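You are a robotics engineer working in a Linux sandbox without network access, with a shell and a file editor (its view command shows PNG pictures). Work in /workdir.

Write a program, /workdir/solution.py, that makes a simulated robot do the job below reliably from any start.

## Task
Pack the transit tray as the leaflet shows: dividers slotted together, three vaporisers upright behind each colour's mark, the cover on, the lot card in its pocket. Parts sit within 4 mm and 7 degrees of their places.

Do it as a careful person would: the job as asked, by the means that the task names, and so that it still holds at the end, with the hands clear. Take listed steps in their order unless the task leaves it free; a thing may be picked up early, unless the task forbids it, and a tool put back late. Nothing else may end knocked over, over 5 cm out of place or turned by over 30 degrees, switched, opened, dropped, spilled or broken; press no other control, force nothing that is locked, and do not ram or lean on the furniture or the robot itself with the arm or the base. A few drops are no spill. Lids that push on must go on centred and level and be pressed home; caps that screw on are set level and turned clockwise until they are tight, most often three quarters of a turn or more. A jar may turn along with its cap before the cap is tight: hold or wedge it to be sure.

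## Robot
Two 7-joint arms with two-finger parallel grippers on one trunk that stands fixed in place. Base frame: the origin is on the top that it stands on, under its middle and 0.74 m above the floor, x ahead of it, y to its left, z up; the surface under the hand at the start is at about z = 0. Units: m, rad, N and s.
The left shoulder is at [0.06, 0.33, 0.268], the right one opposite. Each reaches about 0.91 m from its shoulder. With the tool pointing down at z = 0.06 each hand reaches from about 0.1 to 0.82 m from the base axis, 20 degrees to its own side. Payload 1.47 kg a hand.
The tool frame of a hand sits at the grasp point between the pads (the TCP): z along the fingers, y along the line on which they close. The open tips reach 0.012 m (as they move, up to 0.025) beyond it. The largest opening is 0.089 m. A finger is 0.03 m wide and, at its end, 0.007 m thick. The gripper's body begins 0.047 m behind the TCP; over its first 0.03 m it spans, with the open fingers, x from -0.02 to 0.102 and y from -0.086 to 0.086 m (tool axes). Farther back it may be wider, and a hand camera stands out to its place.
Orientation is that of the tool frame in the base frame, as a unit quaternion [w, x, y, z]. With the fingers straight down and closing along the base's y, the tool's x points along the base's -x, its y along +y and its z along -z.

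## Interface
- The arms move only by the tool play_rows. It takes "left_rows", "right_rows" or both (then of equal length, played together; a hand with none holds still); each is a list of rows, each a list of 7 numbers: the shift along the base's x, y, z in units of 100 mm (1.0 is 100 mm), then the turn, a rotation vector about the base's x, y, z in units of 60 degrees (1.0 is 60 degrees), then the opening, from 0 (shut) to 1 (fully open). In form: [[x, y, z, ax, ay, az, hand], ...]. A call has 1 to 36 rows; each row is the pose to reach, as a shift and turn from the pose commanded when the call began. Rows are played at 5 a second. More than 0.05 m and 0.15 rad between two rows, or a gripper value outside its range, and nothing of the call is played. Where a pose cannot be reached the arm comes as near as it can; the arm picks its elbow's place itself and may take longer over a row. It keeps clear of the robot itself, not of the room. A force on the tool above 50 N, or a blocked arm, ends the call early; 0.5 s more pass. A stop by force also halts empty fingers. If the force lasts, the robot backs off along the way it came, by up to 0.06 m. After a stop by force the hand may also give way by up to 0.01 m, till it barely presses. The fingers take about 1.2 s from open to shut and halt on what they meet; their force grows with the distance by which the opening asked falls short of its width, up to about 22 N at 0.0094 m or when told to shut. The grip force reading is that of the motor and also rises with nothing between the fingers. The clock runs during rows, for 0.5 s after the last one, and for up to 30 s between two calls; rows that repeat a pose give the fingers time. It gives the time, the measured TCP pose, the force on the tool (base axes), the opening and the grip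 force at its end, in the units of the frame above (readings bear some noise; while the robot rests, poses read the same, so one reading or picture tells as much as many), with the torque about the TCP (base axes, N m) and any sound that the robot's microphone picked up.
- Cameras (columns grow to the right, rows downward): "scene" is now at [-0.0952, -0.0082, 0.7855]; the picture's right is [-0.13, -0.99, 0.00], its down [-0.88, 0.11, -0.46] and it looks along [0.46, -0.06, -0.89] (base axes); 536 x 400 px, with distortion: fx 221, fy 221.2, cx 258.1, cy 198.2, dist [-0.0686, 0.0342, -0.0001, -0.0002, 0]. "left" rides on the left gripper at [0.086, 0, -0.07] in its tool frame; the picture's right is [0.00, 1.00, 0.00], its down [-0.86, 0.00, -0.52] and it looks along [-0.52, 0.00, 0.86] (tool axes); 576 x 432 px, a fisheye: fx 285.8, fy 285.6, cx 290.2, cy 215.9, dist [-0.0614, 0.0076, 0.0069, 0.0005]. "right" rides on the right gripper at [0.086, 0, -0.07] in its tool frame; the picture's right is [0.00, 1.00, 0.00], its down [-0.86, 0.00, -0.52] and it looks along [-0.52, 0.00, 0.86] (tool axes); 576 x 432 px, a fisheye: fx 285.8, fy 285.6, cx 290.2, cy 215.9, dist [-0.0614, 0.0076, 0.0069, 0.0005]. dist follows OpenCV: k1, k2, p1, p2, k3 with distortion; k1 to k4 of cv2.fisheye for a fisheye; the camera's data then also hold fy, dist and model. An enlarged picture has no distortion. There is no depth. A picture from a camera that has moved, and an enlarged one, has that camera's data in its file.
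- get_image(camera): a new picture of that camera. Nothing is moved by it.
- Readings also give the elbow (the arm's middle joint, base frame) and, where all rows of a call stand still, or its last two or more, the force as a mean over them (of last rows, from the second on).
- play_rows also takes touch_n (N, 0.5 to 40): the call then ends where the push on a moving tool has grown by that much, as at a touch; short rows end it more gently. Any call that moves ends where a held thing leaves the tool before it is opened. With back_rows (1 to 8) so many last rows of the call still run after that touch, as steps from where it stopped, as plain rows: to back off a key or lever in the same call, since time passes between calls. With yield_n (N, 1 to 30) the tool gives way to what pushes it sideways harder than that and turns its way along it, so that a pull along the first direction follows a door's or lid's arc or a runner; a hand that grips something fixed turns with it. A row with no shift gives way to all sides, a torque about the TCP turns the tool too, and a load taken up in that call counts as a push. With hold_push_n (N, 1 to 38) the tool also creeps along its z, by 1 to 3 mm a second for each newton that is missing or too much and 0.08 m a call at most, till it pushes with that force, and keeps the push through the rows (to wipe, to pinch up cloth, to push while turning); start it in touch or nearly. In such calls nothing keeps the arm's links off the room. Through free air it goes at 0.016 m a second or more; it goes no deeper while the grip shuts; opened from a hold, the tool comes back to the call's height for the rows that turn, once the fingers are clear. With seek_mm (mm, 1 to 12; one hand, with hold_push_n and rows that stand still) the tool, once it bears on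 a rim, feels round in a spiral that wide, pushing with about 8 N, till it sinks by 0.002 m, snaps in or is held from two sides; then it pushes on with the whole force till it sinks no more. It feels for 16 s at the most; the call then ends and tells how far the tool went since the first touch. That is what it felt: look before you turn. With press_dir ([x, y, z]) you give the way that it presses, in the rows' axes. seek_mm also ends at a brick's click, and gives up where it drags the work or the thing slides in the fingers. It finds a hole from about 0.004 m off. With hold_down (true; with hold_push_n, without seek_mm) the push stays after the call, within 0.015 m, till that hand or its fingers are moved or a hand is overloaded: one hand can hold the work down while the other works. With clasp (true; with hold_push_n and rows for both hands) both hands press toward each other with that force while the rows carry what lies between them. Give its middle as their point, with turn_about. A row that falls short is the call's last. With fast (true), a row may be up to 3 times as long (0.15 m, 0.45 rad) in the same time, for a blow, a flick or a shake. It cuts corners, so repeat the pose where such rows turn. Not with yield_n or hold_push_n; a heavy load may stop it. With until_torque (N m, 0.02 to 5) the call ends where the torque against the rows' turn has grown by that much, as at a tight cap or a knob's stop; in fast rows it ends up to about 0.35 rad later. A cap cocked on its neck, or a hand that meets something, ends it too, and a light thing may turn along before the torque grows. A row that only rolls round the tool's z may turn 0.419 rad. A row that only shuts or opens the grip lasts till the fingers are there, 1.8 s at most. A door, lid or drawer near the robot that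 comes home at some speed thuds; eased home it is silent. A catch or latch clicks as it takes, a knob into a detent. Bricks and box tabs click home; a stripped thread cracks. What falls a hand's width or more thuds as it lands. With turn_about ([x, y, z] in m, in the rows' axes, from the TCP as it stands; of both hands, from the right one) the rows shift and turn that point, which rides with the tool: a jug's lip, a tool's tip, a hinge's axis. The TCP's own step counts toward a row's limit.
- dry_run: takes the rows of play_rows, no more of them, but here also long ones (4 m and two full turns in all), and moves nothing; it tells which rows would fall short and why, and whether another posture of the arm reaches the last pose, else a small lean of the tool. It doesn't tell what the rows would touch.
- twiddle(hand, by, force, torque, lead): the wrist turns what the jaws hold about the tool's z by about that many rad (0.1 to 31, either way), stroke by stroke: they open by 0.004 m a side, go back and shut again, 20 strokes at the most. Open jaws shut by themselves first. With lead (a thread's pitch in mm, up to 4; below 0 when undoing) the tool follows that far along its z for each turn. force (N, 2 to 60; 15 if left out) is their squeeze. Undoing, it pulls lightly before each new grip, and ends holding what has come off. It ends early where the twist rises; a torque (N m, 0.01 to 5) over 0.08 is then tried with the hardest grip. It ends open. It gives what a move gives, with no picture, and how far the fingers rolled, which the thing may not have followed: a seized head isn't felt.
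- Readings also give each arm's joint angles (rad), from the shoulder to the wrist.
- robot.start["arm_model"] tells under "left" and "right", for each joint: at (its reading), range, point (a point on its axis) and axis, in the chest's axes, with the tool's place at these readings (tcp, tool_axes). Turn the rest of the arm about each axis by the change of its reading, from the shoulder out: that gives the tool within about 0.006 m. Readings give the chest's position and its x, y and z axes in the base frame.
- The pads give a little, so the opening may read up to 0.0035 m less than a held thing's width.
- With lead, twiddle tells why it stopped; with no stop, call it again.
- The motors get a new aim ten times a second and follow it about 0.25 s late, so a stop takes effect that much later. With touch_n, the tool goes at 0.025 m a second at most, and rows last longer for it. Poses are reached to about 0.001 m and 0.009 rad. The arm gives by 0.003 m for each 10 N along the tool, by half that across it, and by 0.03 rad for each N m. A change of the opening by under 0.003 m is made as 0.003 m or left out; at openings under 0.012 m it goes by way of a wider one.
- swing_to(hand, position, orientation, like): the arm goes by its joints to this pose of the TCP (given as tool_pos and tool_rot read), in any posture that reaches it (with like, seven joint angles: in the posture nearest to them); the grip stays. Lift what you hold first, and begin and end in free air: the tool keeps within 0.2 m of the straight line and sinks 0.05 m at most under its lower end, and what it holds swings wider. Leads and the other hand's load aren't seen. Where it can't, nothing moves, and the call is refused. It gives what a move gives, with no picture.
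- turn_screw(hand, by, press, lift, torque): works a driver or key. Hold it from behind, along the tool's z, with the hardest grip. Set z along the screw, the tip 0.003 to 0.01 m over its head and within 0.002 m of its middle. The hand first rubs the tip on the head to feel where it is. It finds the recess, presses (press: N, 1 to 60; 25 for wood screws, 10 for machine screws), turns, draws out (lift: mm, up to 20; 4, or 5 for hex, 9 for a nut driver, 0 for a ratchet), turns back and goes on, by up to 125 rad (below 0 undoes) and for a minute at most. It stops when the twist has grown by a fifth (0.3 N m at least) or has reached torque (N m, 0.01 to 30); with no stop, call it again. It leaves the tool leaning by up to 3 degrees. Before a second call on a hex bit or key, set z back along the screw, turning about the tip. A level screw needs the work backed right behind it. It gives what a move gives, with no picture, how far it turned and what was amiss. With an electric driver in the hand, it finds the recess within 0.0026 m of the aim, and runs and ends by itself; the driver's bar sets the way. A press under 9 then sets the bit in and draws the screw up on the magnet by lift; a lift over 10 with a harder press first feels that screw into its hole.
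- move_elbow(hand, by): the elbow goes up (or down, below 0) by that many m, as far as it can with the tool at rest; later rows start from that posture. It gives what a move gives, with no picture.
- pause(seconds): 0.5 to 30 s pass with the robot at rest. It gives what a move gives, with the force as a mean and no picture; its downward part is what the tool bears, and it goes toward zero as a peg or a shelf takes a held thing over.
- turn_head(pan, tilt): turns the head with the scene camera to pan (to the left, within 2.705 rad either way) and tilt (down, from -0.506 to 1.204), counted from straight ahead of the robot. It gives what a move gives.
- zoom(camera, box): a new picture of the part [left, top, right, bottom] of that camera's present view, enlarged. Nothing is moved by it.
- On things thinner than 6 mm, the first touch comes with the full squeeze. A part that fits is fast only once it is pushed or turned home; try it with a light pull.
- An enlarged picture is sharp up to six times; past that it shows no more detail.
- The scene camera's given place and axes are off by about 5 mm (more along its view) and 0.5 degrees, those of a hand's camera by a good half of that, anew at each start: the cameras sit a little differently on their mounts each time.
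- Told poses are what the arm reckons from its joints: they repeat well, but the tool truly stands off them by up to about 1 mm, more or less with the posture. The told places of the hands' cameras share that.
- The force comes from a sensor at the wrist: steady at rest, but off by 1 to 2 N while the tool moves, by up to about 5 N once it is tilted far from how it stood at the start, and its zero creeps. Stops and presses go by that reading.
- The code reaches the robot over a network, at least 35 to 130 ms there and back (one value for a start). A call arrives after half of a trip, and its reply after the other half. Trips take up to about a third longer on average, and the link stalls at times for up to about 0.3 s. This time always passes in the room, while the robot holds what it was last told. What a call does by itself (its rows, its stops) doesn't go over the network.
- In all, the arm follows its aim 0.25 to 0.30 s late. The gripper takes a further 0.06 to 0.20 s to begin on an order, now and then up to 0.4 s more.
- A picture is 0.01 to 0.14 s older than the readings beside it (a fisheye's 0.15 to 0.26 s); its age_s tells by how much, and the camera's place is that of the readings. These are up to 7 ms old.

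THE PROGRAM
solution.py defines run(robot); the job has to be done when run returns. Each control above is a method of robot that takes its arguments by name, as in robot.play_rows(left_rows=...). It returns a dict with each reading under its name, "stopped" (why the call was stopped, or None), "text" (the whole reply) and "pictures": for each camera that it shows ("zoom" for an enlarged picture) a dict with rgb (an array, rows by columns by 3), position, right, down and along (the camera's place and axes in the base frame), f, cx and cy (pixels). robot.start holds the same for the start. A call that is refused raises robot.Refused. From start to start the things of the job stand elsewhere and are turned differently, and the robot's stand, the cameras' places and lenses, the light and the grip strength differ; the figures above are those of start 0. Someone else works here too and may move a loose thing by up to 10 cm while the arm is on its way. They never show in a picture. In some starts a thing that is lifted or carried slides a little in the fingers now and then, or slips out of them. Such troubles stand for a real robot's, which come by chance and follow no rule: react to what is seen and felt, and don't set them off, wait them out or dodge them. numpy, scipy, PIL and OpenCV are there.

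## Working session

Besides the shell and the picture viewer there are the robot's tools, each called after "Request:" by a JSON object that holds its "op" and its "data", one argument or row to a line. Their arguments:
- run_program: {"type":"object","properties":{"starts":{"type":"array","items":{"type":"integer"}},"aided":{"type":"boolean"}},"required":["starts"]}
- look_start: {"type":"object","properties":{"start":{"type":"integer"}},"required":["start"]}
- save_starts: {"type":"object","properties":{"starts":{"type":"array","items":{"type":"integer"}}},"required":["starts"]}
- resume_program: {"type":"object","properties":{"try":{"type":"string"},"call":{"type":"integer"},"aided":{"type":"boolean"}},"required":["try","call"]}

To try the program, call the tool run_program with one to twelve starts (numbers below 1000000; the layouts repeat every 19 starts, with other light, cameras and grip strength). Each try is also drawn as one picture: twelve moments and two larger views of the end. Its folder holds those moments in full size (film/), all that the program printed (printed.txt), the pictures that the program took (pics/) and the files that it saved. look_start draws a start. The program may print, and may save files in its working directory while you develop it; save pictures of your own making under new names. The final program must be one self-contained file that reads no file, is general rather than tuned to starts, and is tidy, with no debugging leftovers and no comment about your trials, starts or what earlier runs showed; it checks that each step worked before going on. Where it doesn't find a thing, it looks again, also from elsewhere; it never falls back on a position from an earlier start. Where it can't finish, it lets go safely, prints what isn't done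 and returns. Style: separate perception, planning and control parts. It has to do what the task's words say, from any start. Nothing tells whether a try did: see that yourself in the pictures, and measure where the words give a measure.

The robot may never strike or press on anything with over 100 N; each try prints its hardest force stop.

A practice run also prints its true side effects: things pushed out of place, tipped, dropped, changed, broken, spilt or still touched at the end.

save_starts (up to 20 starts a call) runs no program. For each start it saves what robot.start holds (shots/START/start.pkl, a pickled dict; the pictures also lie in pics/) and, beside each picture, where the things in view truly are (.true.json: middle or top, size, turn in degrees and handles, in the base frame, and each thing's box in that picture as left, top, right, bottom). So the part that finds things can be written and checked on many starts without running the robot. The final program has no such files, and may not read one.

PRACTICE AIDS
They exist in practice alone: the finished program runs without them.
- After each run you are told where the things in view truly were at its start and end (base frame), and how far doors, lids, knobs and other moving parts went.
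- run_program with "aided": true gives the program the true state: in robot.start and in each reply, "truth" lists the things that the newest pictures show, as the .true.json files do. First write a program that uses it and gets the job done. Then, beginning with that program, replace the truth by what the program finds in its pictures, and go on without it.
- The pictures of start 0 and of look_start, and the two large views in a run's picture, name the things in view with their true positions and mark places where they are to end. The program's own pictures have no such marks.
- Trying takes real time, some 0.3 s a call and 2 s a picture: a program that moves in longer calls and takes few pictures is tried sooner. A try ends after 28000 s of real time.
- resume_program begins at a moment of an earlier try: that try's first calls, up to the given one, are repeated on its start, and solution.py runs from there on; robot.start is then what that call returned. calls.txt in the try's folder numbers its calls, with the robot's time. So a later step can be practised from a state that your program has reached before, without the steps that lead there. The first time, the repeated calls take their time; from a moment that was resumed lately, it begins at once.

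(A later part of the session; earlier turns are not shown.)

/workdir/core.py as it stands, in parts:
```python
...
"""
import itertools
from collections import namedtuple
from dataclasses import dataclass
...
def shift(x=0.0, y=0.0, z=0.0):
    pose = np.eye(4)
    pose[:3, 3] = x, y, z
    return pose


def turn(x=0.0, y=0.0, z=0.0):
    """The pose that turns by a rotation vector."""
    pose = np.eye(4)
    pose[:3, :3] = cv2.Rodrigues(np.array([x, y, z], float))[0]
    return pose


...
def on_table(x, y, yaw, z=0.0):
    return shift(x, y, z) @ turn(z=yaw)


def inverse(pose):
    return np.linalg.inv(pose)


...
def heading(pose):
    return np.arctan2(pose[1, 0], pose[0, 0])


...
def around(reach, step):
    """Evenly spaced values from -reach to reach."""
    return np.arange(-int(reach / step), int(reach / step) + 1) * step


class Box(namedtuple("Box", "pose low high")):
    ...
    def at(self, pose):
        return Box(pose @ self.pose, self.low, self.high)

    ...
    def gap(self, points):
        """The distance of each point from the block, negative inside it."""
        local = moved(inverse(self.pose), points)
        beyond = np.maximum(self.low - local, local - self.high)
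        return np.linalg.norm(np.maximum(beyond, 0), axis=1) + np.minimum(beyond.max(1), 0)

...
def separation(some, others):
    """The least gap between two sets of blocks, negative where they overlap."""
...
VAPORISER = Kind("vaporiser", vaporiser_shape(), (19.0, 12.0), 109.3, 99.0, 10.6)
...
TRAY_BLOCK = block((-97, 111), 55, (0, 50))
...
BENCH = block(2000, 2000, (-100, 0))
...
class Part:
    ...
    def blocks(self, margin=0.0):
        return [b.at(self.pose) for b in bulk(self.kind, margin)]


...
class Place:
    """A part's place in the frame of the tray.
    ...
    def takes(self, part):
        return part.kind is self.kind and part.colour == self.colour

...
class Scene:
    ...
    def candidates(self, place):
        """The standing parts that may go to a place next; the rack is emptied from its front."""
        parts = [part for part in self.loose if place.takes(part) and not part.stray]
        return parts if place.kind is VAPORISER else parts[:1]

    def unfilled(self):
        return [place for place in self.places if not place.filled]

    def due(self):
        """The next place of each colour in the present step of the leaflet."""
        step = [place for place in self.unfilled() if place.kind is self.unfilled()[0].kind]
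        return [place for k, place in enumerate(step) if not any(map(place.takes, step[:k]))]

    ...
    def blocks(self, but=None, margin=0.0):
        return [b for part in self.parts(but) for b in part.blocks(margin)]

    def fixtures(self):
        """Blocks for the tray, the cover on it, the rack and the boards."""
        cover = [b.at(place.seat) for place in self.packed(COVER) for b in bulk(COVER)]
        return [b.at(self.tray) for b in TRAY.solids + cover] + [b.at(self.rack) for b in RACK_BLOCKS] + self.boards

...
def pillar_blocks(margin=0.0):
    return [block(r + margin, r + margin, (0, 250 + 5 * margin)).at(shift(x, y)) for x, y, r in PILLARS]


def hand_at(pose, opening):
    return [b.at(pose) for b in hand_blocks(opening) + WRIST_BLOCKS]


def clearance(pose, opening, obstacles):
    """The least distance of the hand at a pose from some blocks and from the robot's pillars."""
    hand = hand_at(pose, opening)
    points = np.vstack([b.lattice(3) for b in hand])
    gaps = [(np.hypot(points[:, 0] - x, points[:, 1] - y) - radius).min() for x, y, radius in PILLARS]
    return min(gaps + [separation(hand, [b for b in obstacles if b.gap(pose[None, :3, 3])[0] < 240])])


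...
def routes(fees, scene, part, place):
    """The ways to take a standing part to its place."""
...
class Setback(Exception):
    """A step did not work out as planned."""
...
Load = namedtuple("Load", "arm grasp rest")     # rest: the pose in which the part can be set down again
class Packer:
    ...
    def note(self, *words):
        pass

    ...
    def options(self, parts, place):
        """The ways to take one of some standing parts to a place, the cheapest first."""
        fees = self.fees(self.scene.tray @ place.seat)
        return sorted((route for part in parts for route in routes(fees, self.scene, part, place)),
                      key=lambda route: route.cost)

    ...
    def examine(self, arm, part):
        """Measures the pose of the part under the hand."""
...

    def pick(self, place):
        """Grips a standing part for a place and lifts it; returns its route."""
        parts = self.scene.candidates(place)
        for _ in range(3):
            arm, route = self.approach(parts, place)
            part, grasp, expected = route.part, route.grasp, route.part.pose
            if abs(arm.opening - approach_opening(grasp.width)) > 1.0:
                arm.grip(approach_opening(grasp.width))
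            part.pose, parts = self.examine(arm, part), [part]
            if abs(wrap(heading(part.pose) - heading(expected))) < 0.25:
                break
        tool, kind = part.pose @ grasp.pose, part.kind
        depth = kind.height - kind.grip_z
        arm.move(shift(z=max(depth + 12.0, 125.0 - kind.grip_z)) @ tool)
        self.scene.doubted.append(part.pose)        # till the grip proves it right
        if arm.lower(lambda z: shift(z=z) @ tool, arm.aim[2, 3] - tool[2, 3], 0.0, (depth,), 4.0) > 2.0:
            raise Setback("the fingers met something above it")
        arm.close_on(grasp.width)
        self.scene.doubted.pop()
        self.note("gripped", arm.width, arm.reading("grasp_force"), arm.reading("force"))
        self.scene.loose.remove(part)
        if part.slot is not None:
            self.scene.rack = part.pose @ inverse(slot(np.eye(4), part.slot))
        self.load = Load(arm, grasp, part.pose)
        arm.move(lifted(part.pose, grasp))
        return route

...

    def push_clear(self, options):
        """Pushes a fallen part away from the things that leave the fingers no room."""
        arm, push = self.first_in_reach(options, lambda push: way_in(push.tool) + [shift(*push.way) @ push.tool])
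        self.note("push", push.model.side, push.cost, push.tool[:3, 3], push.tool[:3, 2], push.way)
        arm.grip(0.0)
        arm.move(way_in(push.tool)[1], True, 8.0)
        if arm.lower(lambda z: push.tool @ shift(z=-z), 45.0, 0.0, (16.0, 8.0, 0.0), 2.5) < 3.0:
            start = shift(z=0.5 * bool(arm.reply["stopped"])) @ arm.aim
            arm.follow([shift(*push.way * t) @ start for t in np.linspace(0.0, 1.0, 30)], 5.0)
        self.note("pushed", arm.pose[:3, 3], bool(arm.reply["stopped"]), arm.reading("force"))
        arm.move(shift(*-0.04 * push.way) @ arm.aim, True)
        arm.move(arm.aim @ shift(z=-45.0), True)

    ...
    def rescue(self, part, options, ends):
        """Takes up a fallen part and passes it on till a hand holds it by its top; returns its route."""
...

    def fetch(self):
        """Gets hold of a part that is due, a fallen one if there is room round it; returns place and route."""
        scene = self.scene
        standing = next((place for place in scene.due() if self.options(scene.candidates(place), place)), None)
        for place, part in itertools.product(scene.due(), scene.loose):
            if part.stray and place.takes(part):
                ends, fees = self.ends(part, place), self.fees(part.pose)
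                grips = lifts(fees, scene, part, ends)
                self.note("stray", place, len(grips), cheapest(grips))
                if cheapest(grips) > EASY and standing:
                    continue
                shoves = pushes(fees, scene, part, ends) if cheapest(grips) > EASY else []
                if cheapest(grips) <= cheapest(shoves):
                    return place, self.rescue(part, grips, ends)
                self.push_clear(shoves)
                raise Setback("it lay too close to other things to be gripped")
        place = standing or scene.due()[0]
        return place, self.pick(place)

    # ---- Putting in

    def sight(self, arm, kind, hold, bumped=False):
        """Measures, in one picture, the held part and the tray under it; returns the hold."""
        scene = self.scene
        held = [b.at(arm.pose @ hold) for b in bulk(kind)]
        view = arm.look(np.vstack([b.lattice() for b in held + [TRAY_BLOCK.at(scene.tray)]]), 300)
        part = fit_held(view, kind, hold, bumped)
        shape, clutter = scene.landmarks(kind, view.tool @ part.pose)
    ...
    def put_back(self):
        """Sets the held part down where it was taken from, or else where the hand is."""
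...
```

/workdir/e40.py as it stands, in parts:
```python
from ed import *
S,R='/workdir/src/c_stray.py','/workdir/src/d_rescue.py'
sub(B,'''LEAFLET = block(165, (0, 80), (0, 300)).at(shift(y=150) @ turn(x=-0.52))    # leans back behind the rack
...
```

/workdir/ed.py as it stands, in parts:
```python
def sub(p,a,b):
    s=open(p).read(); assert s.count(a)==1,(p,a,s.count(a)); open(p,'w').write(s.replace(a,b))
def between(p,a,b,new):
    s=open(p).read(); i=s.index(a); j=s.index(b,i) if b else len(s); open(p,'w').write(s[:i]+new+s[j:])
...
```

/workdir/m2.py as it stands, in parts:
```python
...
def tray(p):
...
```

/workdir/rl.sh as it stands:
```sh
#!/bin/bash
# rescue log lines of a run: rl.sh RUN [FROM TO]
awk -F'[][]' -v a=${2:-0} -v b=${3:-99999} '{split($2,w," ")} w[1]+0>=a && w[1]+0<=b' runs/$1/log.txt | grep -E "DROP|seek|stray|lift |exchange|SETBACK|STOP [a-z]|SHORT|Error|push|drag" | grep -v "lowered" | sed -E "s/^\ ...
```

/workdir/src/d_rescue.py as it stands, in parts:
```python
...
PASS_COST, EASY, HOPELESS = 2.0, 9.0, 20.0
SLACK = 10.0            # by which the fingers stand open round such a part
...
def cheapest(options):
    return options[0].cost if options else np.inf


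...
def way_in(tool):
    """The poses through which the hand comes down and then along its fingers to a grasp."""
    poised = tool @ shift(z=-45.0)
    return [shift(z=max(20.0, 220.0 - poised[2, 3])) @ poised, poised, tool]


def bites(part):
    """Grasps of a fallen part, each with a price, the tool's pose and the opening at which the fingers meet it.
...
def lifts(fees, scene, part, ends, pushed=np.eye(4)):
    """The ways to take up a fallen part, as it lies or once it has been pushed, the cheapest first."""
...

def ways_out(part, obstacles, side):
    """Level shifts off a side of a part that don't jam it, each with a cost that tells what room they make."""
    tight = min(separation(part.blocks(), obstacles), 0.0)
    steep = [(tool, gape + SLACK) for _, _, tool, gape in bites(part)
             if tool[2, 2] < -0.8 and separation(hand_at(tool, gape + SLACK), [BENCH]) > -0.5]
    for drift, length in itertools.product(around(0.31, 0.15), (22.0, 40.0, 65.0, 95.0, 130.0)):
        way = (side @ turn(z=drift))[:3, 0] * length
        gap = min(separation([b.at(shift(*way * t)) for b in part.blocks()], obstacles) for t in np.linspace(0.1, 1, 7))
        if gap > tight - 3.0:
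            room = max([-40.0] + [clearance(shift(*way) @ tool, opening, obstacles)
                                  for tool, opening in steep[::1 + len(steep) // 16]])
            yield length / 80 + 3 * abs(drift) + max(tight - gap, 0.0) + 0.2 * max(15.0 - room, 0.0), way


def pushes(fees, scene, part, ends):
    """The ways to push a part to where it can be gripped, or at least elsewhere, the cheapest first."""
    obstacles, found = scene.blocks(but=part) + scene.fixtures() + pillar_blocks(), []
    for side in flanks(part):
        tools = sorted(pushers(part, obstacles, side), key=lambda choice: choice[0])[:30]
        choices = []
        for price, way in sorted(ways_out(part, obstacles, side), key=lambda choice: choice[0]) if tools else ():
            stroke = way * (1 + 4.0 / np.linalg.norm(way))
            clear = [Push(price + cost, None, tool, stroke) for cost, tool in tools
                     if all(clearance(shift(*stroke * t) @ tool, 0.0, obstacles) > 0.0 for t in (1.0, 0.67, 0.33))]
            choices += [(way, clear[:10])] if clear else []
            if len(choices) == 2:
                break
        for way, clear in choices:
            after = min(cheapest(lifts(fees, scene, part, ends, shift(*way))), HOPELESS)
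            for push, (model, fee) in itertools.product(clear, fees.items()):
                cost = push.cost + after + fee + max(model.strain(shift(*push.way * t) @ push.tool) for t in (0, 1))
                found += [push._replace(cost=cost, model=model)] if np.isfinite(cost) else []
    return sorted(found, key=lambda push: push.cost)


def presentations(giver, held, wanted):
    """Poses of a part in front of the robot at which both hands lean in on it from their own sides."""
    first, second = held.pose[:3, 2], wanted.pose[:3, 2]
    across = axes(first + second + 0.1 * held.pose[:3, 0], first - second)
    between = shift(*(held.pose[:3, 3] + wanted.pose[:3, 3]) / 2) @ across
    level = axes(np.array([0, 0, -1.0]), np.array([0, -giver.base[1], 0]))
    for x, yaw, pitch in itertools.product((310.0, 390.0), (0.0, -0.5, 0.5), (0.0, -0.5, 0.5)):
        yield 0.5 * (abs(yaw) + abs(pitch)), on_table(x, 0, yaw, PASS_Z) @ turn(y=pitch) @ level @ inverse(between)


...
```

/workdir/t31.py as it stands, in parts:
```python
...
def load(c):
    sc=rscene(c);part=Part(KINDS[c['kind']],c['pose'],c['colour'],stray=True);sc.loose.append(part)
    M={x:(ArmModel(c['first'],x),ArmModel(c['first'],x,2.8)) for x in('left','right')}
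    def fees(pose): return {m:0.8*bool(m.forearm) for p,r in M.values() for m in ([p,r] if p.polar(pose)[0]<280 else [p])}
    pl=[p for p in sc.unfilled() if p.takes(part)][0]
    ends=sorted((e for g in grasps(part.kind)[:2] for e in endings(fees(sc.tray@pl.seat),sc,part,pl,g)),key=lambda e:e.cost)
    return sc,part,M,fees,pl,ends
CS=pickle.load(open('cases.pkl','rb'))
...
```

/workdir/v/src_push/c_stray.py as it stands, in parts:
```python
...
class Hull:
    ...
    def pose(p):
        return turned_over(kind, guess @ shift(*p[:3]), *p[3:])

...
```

View /workdir/v/m.png

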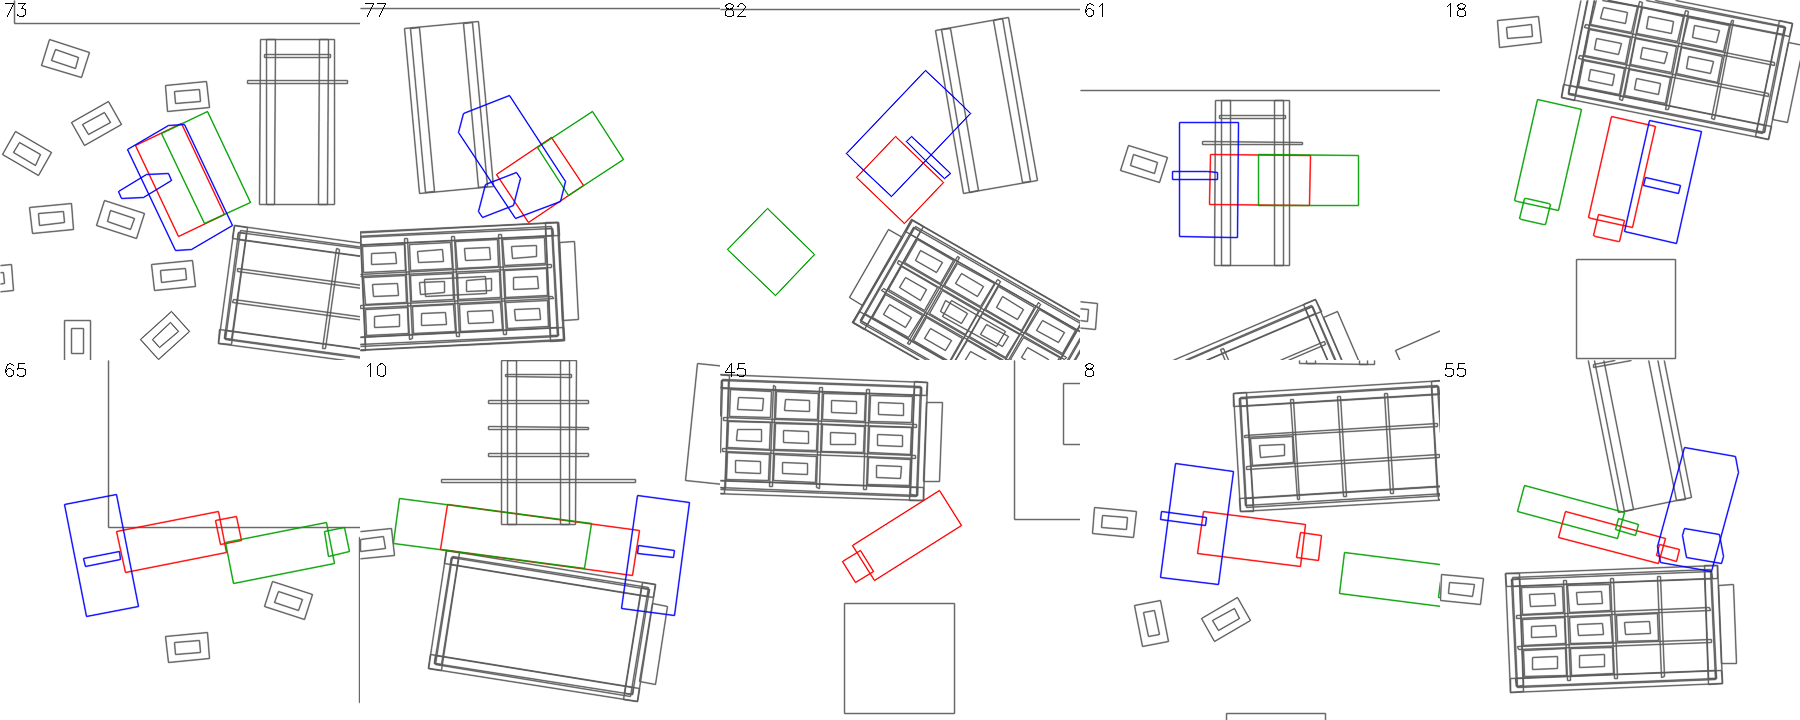

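```bash
cd /workdir && python3 - <<'E'
from ed import *
S,R='/workdir/src/c_stray.py','/workdir/src/d_rescue.py'
between(R,'def ways_out(','def pushes(','''def ways_out(scene, part, obstacles, side):
    """Level shifts off a side of a part that jam and upset nothing, each with a cost for the room that it leaves."""
    def gaps(way):
        shifted = [b.at(shift(*way)) for b in part.blocks()]
        return np.minimum([separation(shifted, obstacles), separation(shifted, upright)], (0.0, 14.0))

    upright = [b for other in scene.standing() for b in other.blocks()]
    steep = [(tool, gape + SLACK) for _, _, tool, gape in bites(part)
             if tool[2, 2] < -0.8 and separation(hand_at(tool, gape + SLACK), [BENCH]) > -0.5]
    for drift, length in itertools.product(around(0.31, 0.15), (22.0, 40.0, 65.0, 95.0, 130.0)):
        way = (side @ turn(z=drift))[:3, 0] * length
        squeeze = (gaps(0 * way) - [gaps(way * t) for t in np.linspace(0.1, 1.0, 7)]).max()
        if squeeze < 3.0:
            room = max([-40.0] + [clearance(shift(*way) @ tool, opening, obstacles)
                                  for tool, opening in steep[::1 + len(steep) // 16]])
            yield length / 50 + 3 * abs(drift) + max(squeeze, 0.0) + 0.2 * max(15.0 - room, 0.0), way


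''')
sub(R,'''        for price, way in sorted(ways_out(part, obstacles, side), key=lambda choice: choice[0]) if tools else ():
''','''        for price, way in sorted(ways_out(scene, part, obstacles, side) if tools else (), key=lambda choice: choice[0]):
''')
sub(R,'def presentations(','''def hindrance(fees, scene, part, ends):
    """The standing vaporiser that is most in the hand's way to a fallen part, or None."""
    def blocking(lift):
        hands = [b for pose in way_in(lift.tool) for b in hand_at(pose, lift.gape + SLACK)]
        return [other for other in near if separation(hands, other.blocks()) < 8.0]

    gaps = {other: separation(other.blocks(), part.blocks()) for other in scene.standing()}
    near, cleared = sorted((other for other in gaps if gaps[other] < 90.0), key=gaps.get), copy.copy(scene)
    cleared.loose = [other for other in scene.loose if other not in near]
    grips = lifts(fees, cleared, part, ends) if near else []
    culprits = blocking(min(grips, key=lambda lift: lift.cost + 2 * len(blocking(lift)))) if grips else near
    return culprits[0] if culprits else None


def spare_place(scene, vaporiser, fallen):
    """The roomiest spot in the midst of the standing vaporisers that is well away from a fallen part."""
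    feet = np.array([other.pose[:3, 3] for other in scene.standing()])
    spots = np.array([np.mean(three, axis=0) for three in itertools.combinations_with_replacement(feet, 3)])
    known = scene.blocks(but=vaporiser) + scene.fixtures() + pillar_blocks(60.0)
    known += fallen.blocks(70.0) + [TRAY_BLOCK.at(scene.tray @ shift(y=y)) for y in (-30.0, 30.0)]
    room = np.min([b.gap(spots + (0, 0, 2)) for b in known], axis=0)
    seat = inverse(scene.tray) @ on_table(*spots[room.argmax(), :2], heading(vaporiser.pose))
    return Place(VAPORISER, seat, seat, (), vaporiser.colour) if room.max() > 30.0 else None


def presentations(''')
sub(A,"import itertools\n","import copy\nimport itertools\n")
sub(D,'''    def unfilled(self):''','''    def standing(self):
        return [part for part in self.loose if part.kind is VAPORISER and not part.stray]

    def unfilled(self):''')
sub(F,'''    def pick(self, place):
        """Grips a standing part for a place and lifts it; returns its route."""
        parts = self.scene.candidates(place)
''','''    def pick(self, parts, place):
        """Grips one of some standing parts for a place and lifts it; returns its route."""
''')
sub(F,'''    def push_clear(''','''    def set_aside(self, part, place):
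        """Moves a standing vaporiser to a spare place on the bench."""
        route = self.pick([part], place)
        arm, grasp, _ = self.load
        part.pose = self.scene.tray @ route.release
        self.load = Load(arm, grasp, part.pose)
        self.put_back()
        part.pose = self.examine(arm, part)
        self.scene.loose.append(part)

    def push_clear(''')
between(F,'    def fetch(self):','    # ---- Putting in','''    def recover(self, part, place, urgent):
        """Gets hold of a fallen part, making room round it if it can't wait; returns its route, or None."""
        scene = self.scene
        ends, fees = self.ends(part, place), self.fees(part.pose)
        grips = lifts(fees, scene, part, ends)
        self.note("stray", place, len(grips), cheapest(grips))
        if cheapest(grips) > EASY:
            if not urgent:
                return None
            blocker = hindrance(fees, scene, part, ends)
            spare = blocker and spare_place(scene, blocker, part)
            if spare and self.options([blocker], spare):
                self.note("aside", blocker.pose[:3, 3], (scene.tray @ spare.seat)[:3, 3])
                self.set_aside(blocker, spare)
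                return self.recover(part, place, urgent)
            shoves = pushes(fees, scene, part, ends)
            if cheapest(shoves) < cheapest(grips):
                self.push_clear(shoves)
                raise Setback("it lay too close to other things to be gripped")
        return self.rescue(part, grips, ends)

    def fetch(self):
        """Gets hold of a part that is due, a fallen one if there is room round it; returns place and route."""
        scene = self.scene
        ready_place = next((place for place in scene.due() if self.options(scene.candidates(place), place)), None)
        for place, part in itertools.product(scene.due(), scene.loose):
            route = part.stray and place.takes(part) and self.recover(part, place, not ready_place)
            if route:
                return place, route
        place = ready_place or scene.due()[0]
        return place, self.pick(scene.candidates(place), place)

''')
E
sed -i 's/|push|drag"/|push|aside"/' rl.sh
cat > t49.py <<'E'
from t31 import *
for i in map(int,sys.argv[1:]):
    sc,part,M,fees,pl,ends=load(CS[i]);o=[i,str(pl)];t=time.time()
    for _ in range(6):
        L=lifts(fees(part.pose),sc,part,ends);o.append('%.1f'%cheapest(L))
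        if cheapest(L)<=EASY: break
        b=hindrance(fees(part.pose),sc,part,ends);sp=b and spare_place(sc,b,part)
        if not sp: o.append('no blocker' if not b else 'no spot');break
        n=len(routes(fees(sc.tray@sp.seat),sc,b,sp));o+=[b.pose[:2,3].round(),'->',(sc.tray@sp.seat)[:2,3].round(),'routes',n];b.pose=sc.tray@sp.seat
    print(*o,'%.0fs'%(time.time()-t),flush=True)
E
(python3 t49.py 73 61 9 33 7 > v/a.txt 2>&1 & python3 t49.py 10 59 65 79 40 > v/b.txt 2>&1; wait); cat v/a.txt v/b.txt
```

```text
73 short divider inf [ 351. -110.] -> [200.  15.] routes 38 8.3 2s
61 short divider inf [ 450. -191.] -> [435.  26.] routes 40 inf no blocker 2s
9 long divider 9.7 no blocker 7s
33 short divider 11.7 no blocker 4s
7 pink vaporiser inf [388.  80.] -> [346. 192.] routes 46 3.6 7s
10 long divider inf [299.  80.] -> [364. 250.] routes 40 inf [219. 119.] -> [227.  87.] routes 44 inf [227.  87.] -> [227.  87.] routes 48 inf [227.  87.] -> [227.  87.] routes 48 inf [227.  87.] -> [227.  87.] routes 48 inf [227.  87.] -> [227.  87.] routes 48 24s
59 short divider 10.7 no blocker 7s
65 pink vaporiser inf [ 451. -191.] -> [ 366. -166.] routes 40 inf [408. -99.] -> [226.   8.] routes 48 inf no blocker 4s
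79 pink vaporiser inf [272. 225.] -> [421. 126.] routes 44 7.8 4s
40 pink vaporiser inf [218.  92.] -> [428. 115.] routes 48 inf [152. 100.] -> [373. 147.] routes 60 3.0 8s
```

```bash
cd /workdir && wc -l src/*.py && cat src/d_rescue.py
```

```text
   134 src/a_head.py
   272 src/b_shapes.py
   490 src/c_see.py
   181 src/c_stray.py
   388 src/d_plan.py
   239 src/d_rescue.py
   171 src/e_arm.py
   559 src/f_job.py
   135 src/z_dev.py
  2569 total
# =============================================================================
# Planning: taking up a fallen part and passing it from hand to hand
# =============================================================================

PASS_Z = 330.0          # of the TCP when a part is passed on
PASS_COST, EASY, HOPELESS = 2.0, 9.0, 20.0
SLACK = 10.0            # by which the fingers stand open round such a part

Lift = namedtuple("Lift", "cost model grasp tool gape")     # gape: the opening at which the fingers meet the part
Push = namedtuple("Push", "cost model tool way")
Exchange = namedtuple("Exchange", "cost pose grasp")


def cheapest(options):
    return options[0].cost if options else np.inf


def axes(x, z):
    """The turn whose z axis lies along z and whose x axis lies as near to x as it can."""
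    z = z / np.linalg.norm(z)
    y = np.cross(z, x) / np.linalg.norm(np.cross(z, x))
    return turn(*Rotation.from_matrix(np.c_[np.cross(y, z), y, z]).as_rotvec())


def other_grasps(kind):
    """All ways to hold a part across one of its sizes; the fingers come square on to the edges of a plate."""
    half = np.array([*kind.half, 45.0 if kind is VAPORISER else kind.height / 2])
    for across in np.flatnonzero(half < 31.0) if kind is not COVER else ():
        side, u, v = np.roll(np.eye(3), -across, axis=0)
        by_edges = kind is not VAPORISER and across != 1
        depths = ((0.5, half[1] + 5.0), (1.0, half[1] - 0.3)) if by_edges else ((0.3, 7.0), (0.8, 2.0))
        room = np.maximum(half - (7.0 if by_edges else 14.0), 0.0)
        spots = [np.linspace(-r, r, 1 + int(np.ceil(r / 9.0))) for r in (room @ u, room @ v)]
        for angle, a, b, (cost, depth) in itertools.product(np.arange(16) * np.pi / 8, *spots, depths):
            ahead, width = np.cos(angle) * u + np.sin(angle) * v, 2 * half[across]
            if by_edges and abs(ahead[1]) < 0.99:
                continue
            tips = shift(*a * u + b * v + depth * ahead) @ shift(z=half[2])
            pose = tips @ axes(np.cross(side, ahead), ahead) @ shift(z=-fingertip(width))
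            if separation([box.at(pose) for box in hand_blocks(width + 1.0)], bulk(kind)) > 0:
                yield from (Grasp(cost, width, pose @ turn(z=roll)) for roll in (0.0, np.pi))


def side_by_side(one, other):
    """Whether two hands can hold a part at once, and each draw back from it."""
    def hand(grasp, back):
        return hand_at(grasp.pose @ shift(z=-back), grasp.width + SLACK)

    return one.pose[:3, 2] @ other.pose[:3, 2] < 0.4 and all(
        separation(hand(one, first), hand(other, second)) > 3.0 for first, second in ((0, 0), (35, 0), (0, 35)))


def ready(side, grasp, ends):
    """Those of some ways to put a part in that are open to a hand that holds it so."""
    return [end for end in ends if end.model.side == side and np.allclose(end.grasp.pose, grasp.pose)]


def onward(side, grasp, ends):
    """What it costs to get a part from a grasp to its place; ends is sorted by cost."""
    costs = [end.cost for end in ready(side, grasp, ends)] + [ends[0].cost + 3 * PASS_COST]
    passed = (end.cost + PASS_COST for end in ends if end.model.side != side and side_by_side(grasp, end.grasp))
    return min(costs + [next(passed, np.inf)])


def way_in(tool):
    """The poses through which the hand comes down and then along its fingers to a grasp."""
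    poised = tool @ shift(z=-45.0)
    return [shift(z=max(20.0, 220.0 - poised[2, 3])) @ poised, poised, tool]


def bites(part):
    """Grasps of a fallen part, each with a price, the tool's pose and the opening at which the fingers meet it.

    The fingers may come in beside the middle, or steeper than a plate leans; they right it as they shut.
    """
    for grasp, aside in itertools.product(grasps(part.kind)[:2], (0.0, -2.2, 2.2)):
        yield grasp.cost + 0.1 * abs(aside), grasp, part.pose @ grasp.pose @ shift(y=aside), grasp.width
    for grasp in other_grasps(part.kind):
        square = part.pose @ grasp.pose
        yield grasp.cost, grasp, square, grasp.width
        if grasp.width < 6.0 and abs(square[2, 1]) > 0.3:
            pads = shift(z=FINGERTIP - 8.0)
            for skew in (0.3, 0.45, 0.6):
                tool = square @ pads @ turn(x=skew * np.sign(square[2, 1])) @ inverse(pads)
                gape = grasp.width + 18.0 * np.tan(skew)
                if separation(hand_at(tool, gape + 2.0), part.blocks()) > 0:
                    yield grasp.cost + 5 * skew, grasp, tool, gape


def lifts(fees, scene, part, ends, pushed=np.eye(4)):
    """The ways to take up a fallen part, as it lies or once it has been pushed, the cheapest first."""
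    obstacles, clear, found = scene.blocks(but=part) + scene.fixtures(), [], []
    for price, grasp, tool, gape in bites(Part(part.kind, pushed @ part.pose)):
        tilt = np.arccos(np.clip(-tool[2, 2], -1, 1))
        if tilt > 1.1 or separation(hand_at(tool, gape + SLACK), [BENCH]) < -0.5:
            continue
        poses = [tool @ shift(z=-back) for back in (0.0, 20.0, 45.0)] + [shift(z=45.0) @ way_in(tool)[1]]
        gap = min(clearance(pose, gape + SLACK, obstacles) for pose in poses)
        tried = sum(distance(tool, other) < 25 and np.linalg.norm(rotation_between(tool, other)) < 0.3
                    for other in scene.fumbled)
        if gap > -2.0:
            price += 2 * tilt + 2 * ramp(gap, 10.0, 0.0) + 4 * ramp(gap, 0.5, -2.0) + 3 * tried + near_leaflets(tool)
            clear.append(Lift(price, None, grasp, tool, gape))
    for lift, (model, fee) in itertools.product(sorted(clear, key=lambda lift: lift.cost)[:60], fees.items()):
        cost = lift.cost + fee + max(map(model.strain, way_in(lift.tool)[::2]))
        if np.isfinite(cost):
            found.append(lift._replace(cost=cost + onward(model.side, lift.grasp, ends) - ends[0].cost, model=model))
    return sorted(found, key=lambda lift: lift.cost)


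def flanks(part):
    """A frame low in the middle of each of the four sides of a part, with x into it."""
    middle, along = middle_of(part.kind, part.pose), part.pose[:3, 2 if part.kind is VAPORISER else 0]
    corners = np.vstack([b.lattice() for b in part.blocks()])
    z = max(corners[:, 2].min(), 0.0) + min(0.4 * np.ptp(corners[:, 2]), 8.0)
    sides = [on_table(*middle[:2], np.arctan2(along[1], along[0]) + k * np.pi / 2, z) for k in range(4)]
    return [side @ shift(moved(inverse(side), corners)[:, 0].min()) for side in sides]


def pushers(part, obstacles, side):
    """The poses, each with a cost, in which the shut fingers stand behind a side of a part."""
    height = np.vstack([b.lattice() for b in part.blocks()])[:, 2].max() - side[2, 3]
    for quarter, ahead, across, aside in itertools.product(
            range(4), (0.0, 0.2, 0.45), (0.0, -0.2, 0.2, -0.45, 0.45), (0.0, -7.0, 7.0)):
        lean, (deep, wide) = turn(across) @ turn(y=ahead), np.roll((15.0, 7.0), quarter)
        edge = moved(lean, np.linspace((deep, -wide, 0), (deep, wide, 0), 9))       # that leads
        edge = edge[edge[:, 2] <= edge[:, 2].min() + height]
        tool = (side @ shift(-edge[0, 0] - 3.0 - height * np.tan(ahead), aside - edge[:, 1].mean(), -edge[:, 2].min())
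                @ lean @ turn(z=quarter * np.pi / 2) @ shift(z=FINGERTIP) @ POINT_DOWN)
        gap = min(clearance(pose, 0.0, obstacles) for pose in way_in(tool))
        if gap > 0.0 and separation(hand_at(tool, 0.0), part.blocks()) > 0.0:
            yield 0.12 * abs(aside) + 2 * ahead + 3 * abs(across) + 2 * ramp(gap, 8.0, 0.0) + near_leaflets(tool), tool


def ways_out(scene, part, obstacles, side):
    """Level shifts off a side of a part that jam and upset nothing, each with a cost for the room that it leaves."""
    def gaps(way):
        shifted = [b.at(shift(*way)) for b in part.blocks()]
        return np.minimum([separation(shifted, obstacles), separation(shifted, upright)], (0.0, 14.0))

    upright = [b for other in scene.standing() for b in other.blocks()]
    steep = [(tool, gape + SLACK) for _, _, tool, gape in bites(part)
             if tool[2, 2] < -0.8 and separation(hand_at(tool, gape + SLACK), [BENCH]) > -0.5]
    for drift, length in itertools.product(around(0.31, 0.15), (22.0, 40.0, 65.0, 95.0, 130.0)):
        way = (side @ turn(z=drift))[:3, 0] * length
        squeeze = (gaps(0 * way) - [gaps(way * t) for t in np.linspace(0.1, 1.0, 7)]).max()
        if squeeze < 3.0:
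            room = max([-40.0] + [clearance(shift(*way) @ tool, opening, obstacles)
                                  for tool, opening in steep[::1 + len(steep) // 16]])
            yield length / 50 + 3 * abs(drift) + max(squeeze, 0.0) + 0.2 * max(15.0 - room, 0.0), way


def pushes(fees, scene, part, ends):
    """The ways to push a part to where it can be gripped, or at least elsewhere, the cheapest first."""
    obstacles, found = scene.blocks(but=part) + scene.fixtures() + pillar_blocks(), []
    for side in flanks(part):
        tools = sorted(pushers(part, obstacles, side), key=lambda choice: choice[0])[:30]
        choices = []
        for price, way in sorted(ways_out(scene, part, obstacles, side) if tools else (), key=lambda choice: choice[0]):
            stroke = way * (1 + 4.0 / np.linalg.norm(way))
            clear = [Push(price + cost, None, tool, stroke) for cost, tool in tools
                     if all(clearance(shift(*stroke * t) @ tool, 0.0, obstacles) > 0.0 for t in (1.0, 0.67, 0.33))]
            choices += [(way, clear[:10])] if clear else []
            if len(choices) == 2:
                break
        for way, clear in choices:
            after = min(cheapest(lifts(fees, scene, part, ends, shift(*way))), HOPELESS)
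            for push, (model, fee) in itertools.product(clear, fees.items()):
                cost = push.cost + after + fee + max(model.strain(shift(*push.way * t) @ push.tool) for t in (0, 1))
                found += [push._replace(cost=cost, model=model)] if np.isfinite(cost) else []
    return sorted(found, key=lambda push: push.cost)


def hindrance(fees, scene, part, ends):
    """The standing vaporiser that is most in the hand's way to a fallen part, or None."""
    def blocking(lift):
        hands = [b for pose in way_in(lift.tool) for b in hand_at(pose, lift.gape + SLACK)]
        return [other for other in near if separation(hands, other.blocks()) < 8.0]

    gaps = {other: separation(other.blocks(), part.blocks()) for other in scene.standing()}
    near, cleared = sorted((other for other in gaps if gaps[other] < 90.0), key=gaps.get), copy.copy(scene)
    cleared.loose = [other for other in scene.loose if other not in near]
    grips = lifts(fees, cleared, part, ends) if near else []
    culprits = blocking(min(grips, key=lambda lift: lift.cost + 2 * len(blocking(lift)))) if grips else near
    return culprits[0] if culprits else None


def spare_place(scene, vaporiser, fallen):
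    """The roomiest spot in the midst of the standing vaporisers that is well away from a fallen part."""
    feet = np.array([other.pose[:3, 3] for other in scene.standing()])
    spots = np.array([np.mean(three, axis=0) for three in itertools.combinations_with_replacement(feet, 3)])
    known = scene.blocks(but=vaporiser) + scene.fixtures() + pillar_blocks(60.0)
    known += fallen.blocks(70.0) + [TRAY_BLOCK.at(scene.tray @ shift(y=y)) for y in (-30.0, 30.0)]
    room = np.min([b.gap(spots + (0, 0, 2)) for b in known], axis=0)
    seat = inverse(scene.tray) @ on_table(*spots[room.argmax(), :2], heading(vaporiser.pose))
    return Place(VAPORISER, seat, seat, (), vaporiser.colour) if room.max() > 30.0 else None


def presentations(giver, held, wanted):
    """Poses of a part in front of the robot at which both hands lean in on it from their own sides."""
    first, second = held.pose[:3, 2], wanted.pose[:3, 2]
    across = axes(first + second + 0.1 * held.pose[:3, 0], first - second)
    between = shift(*(held.pose[:3, 3] + wanted.pose[:3, 3]) / 2) @ across
    level = axes(np.array([0, 0, -1.0]), np.array([0, -giver.base[1], 0]))
    for x, yaw, pitch in itertools.product((310.0, 390.0), (0.0, -0.5, 0.5), (0.0, -0.5, 0.5)):
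        yield 0.5 * (abs(yaw) + abs(pitch)), on_table(x, 0, yaw, PASS_Z) @ turn(y=pitch) @ level @ inverse(between)


def exchanges(giver, taker, kind, held, ends):
    """The ways to pass a held part to the other hand, the cheapest first."""
    def priced(some):
        return [(grasp.cost + onward(taker.side, grasp, ends), grasp) for grasp in some if side_by_side(held, grasp)]

    wanted, found = priced(grasps(kind)[:2]), []
    if not any(cost < ends[0].cost + PASS_COST + 1.0 for cost, _ in wanted):
        wanted += [(cost + 2 * ramp(held.pose[:3, 2] @ grasp.pose[:3, 2], 0.0, -1.0), grasp)
                   for cost, grasp in priced(other_grasps(kind))]
    for price, grasp in sorted(wanted, key=lambda choice: choice[0])[:8]:
        for fee, pose in presentations(giver, held, grasp):
            cost = price + fee + giver.strain(pose @ held.pose)
            cost += max(taker.strain(pose @ grasp.pose @ shift(z=-back)) for back in (0.0, 150.0))
            if np.isfinite(cost):
                found.append(Exchange(cost, pose, grasp))
    return sorted(found, key=lambda exchange: exchange.cost)


def sidelong(tool):
    """Poses behind a grasp from which the hand camera sees both sides of a part, and its edge."""
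    return [tool @ shift(z=40.0) @ turn(x=angle) @ shift(z=-130.0) for angle in (-0.45, 0.45, 0.0)]


def set_down(model, part, grasp):
    """The pose in which a part that is held so stands on the bench where it lay, the hand straight above it."""
    tools = [on_table(*middle_of(part.kind, part.pose)[:2], heading(part.pose) + yaw) @ POINT_DOWN
             for yaw in (0.0, np.pi)]
    pose = min(tools, key=lambda tool: abs(model.roll(tool))) @ inverse(grasp.pose)
    return shift(z=-min(b.at(pose).lattice()[:, 2].min() for b in bulk(part.kind))) @ pose
```

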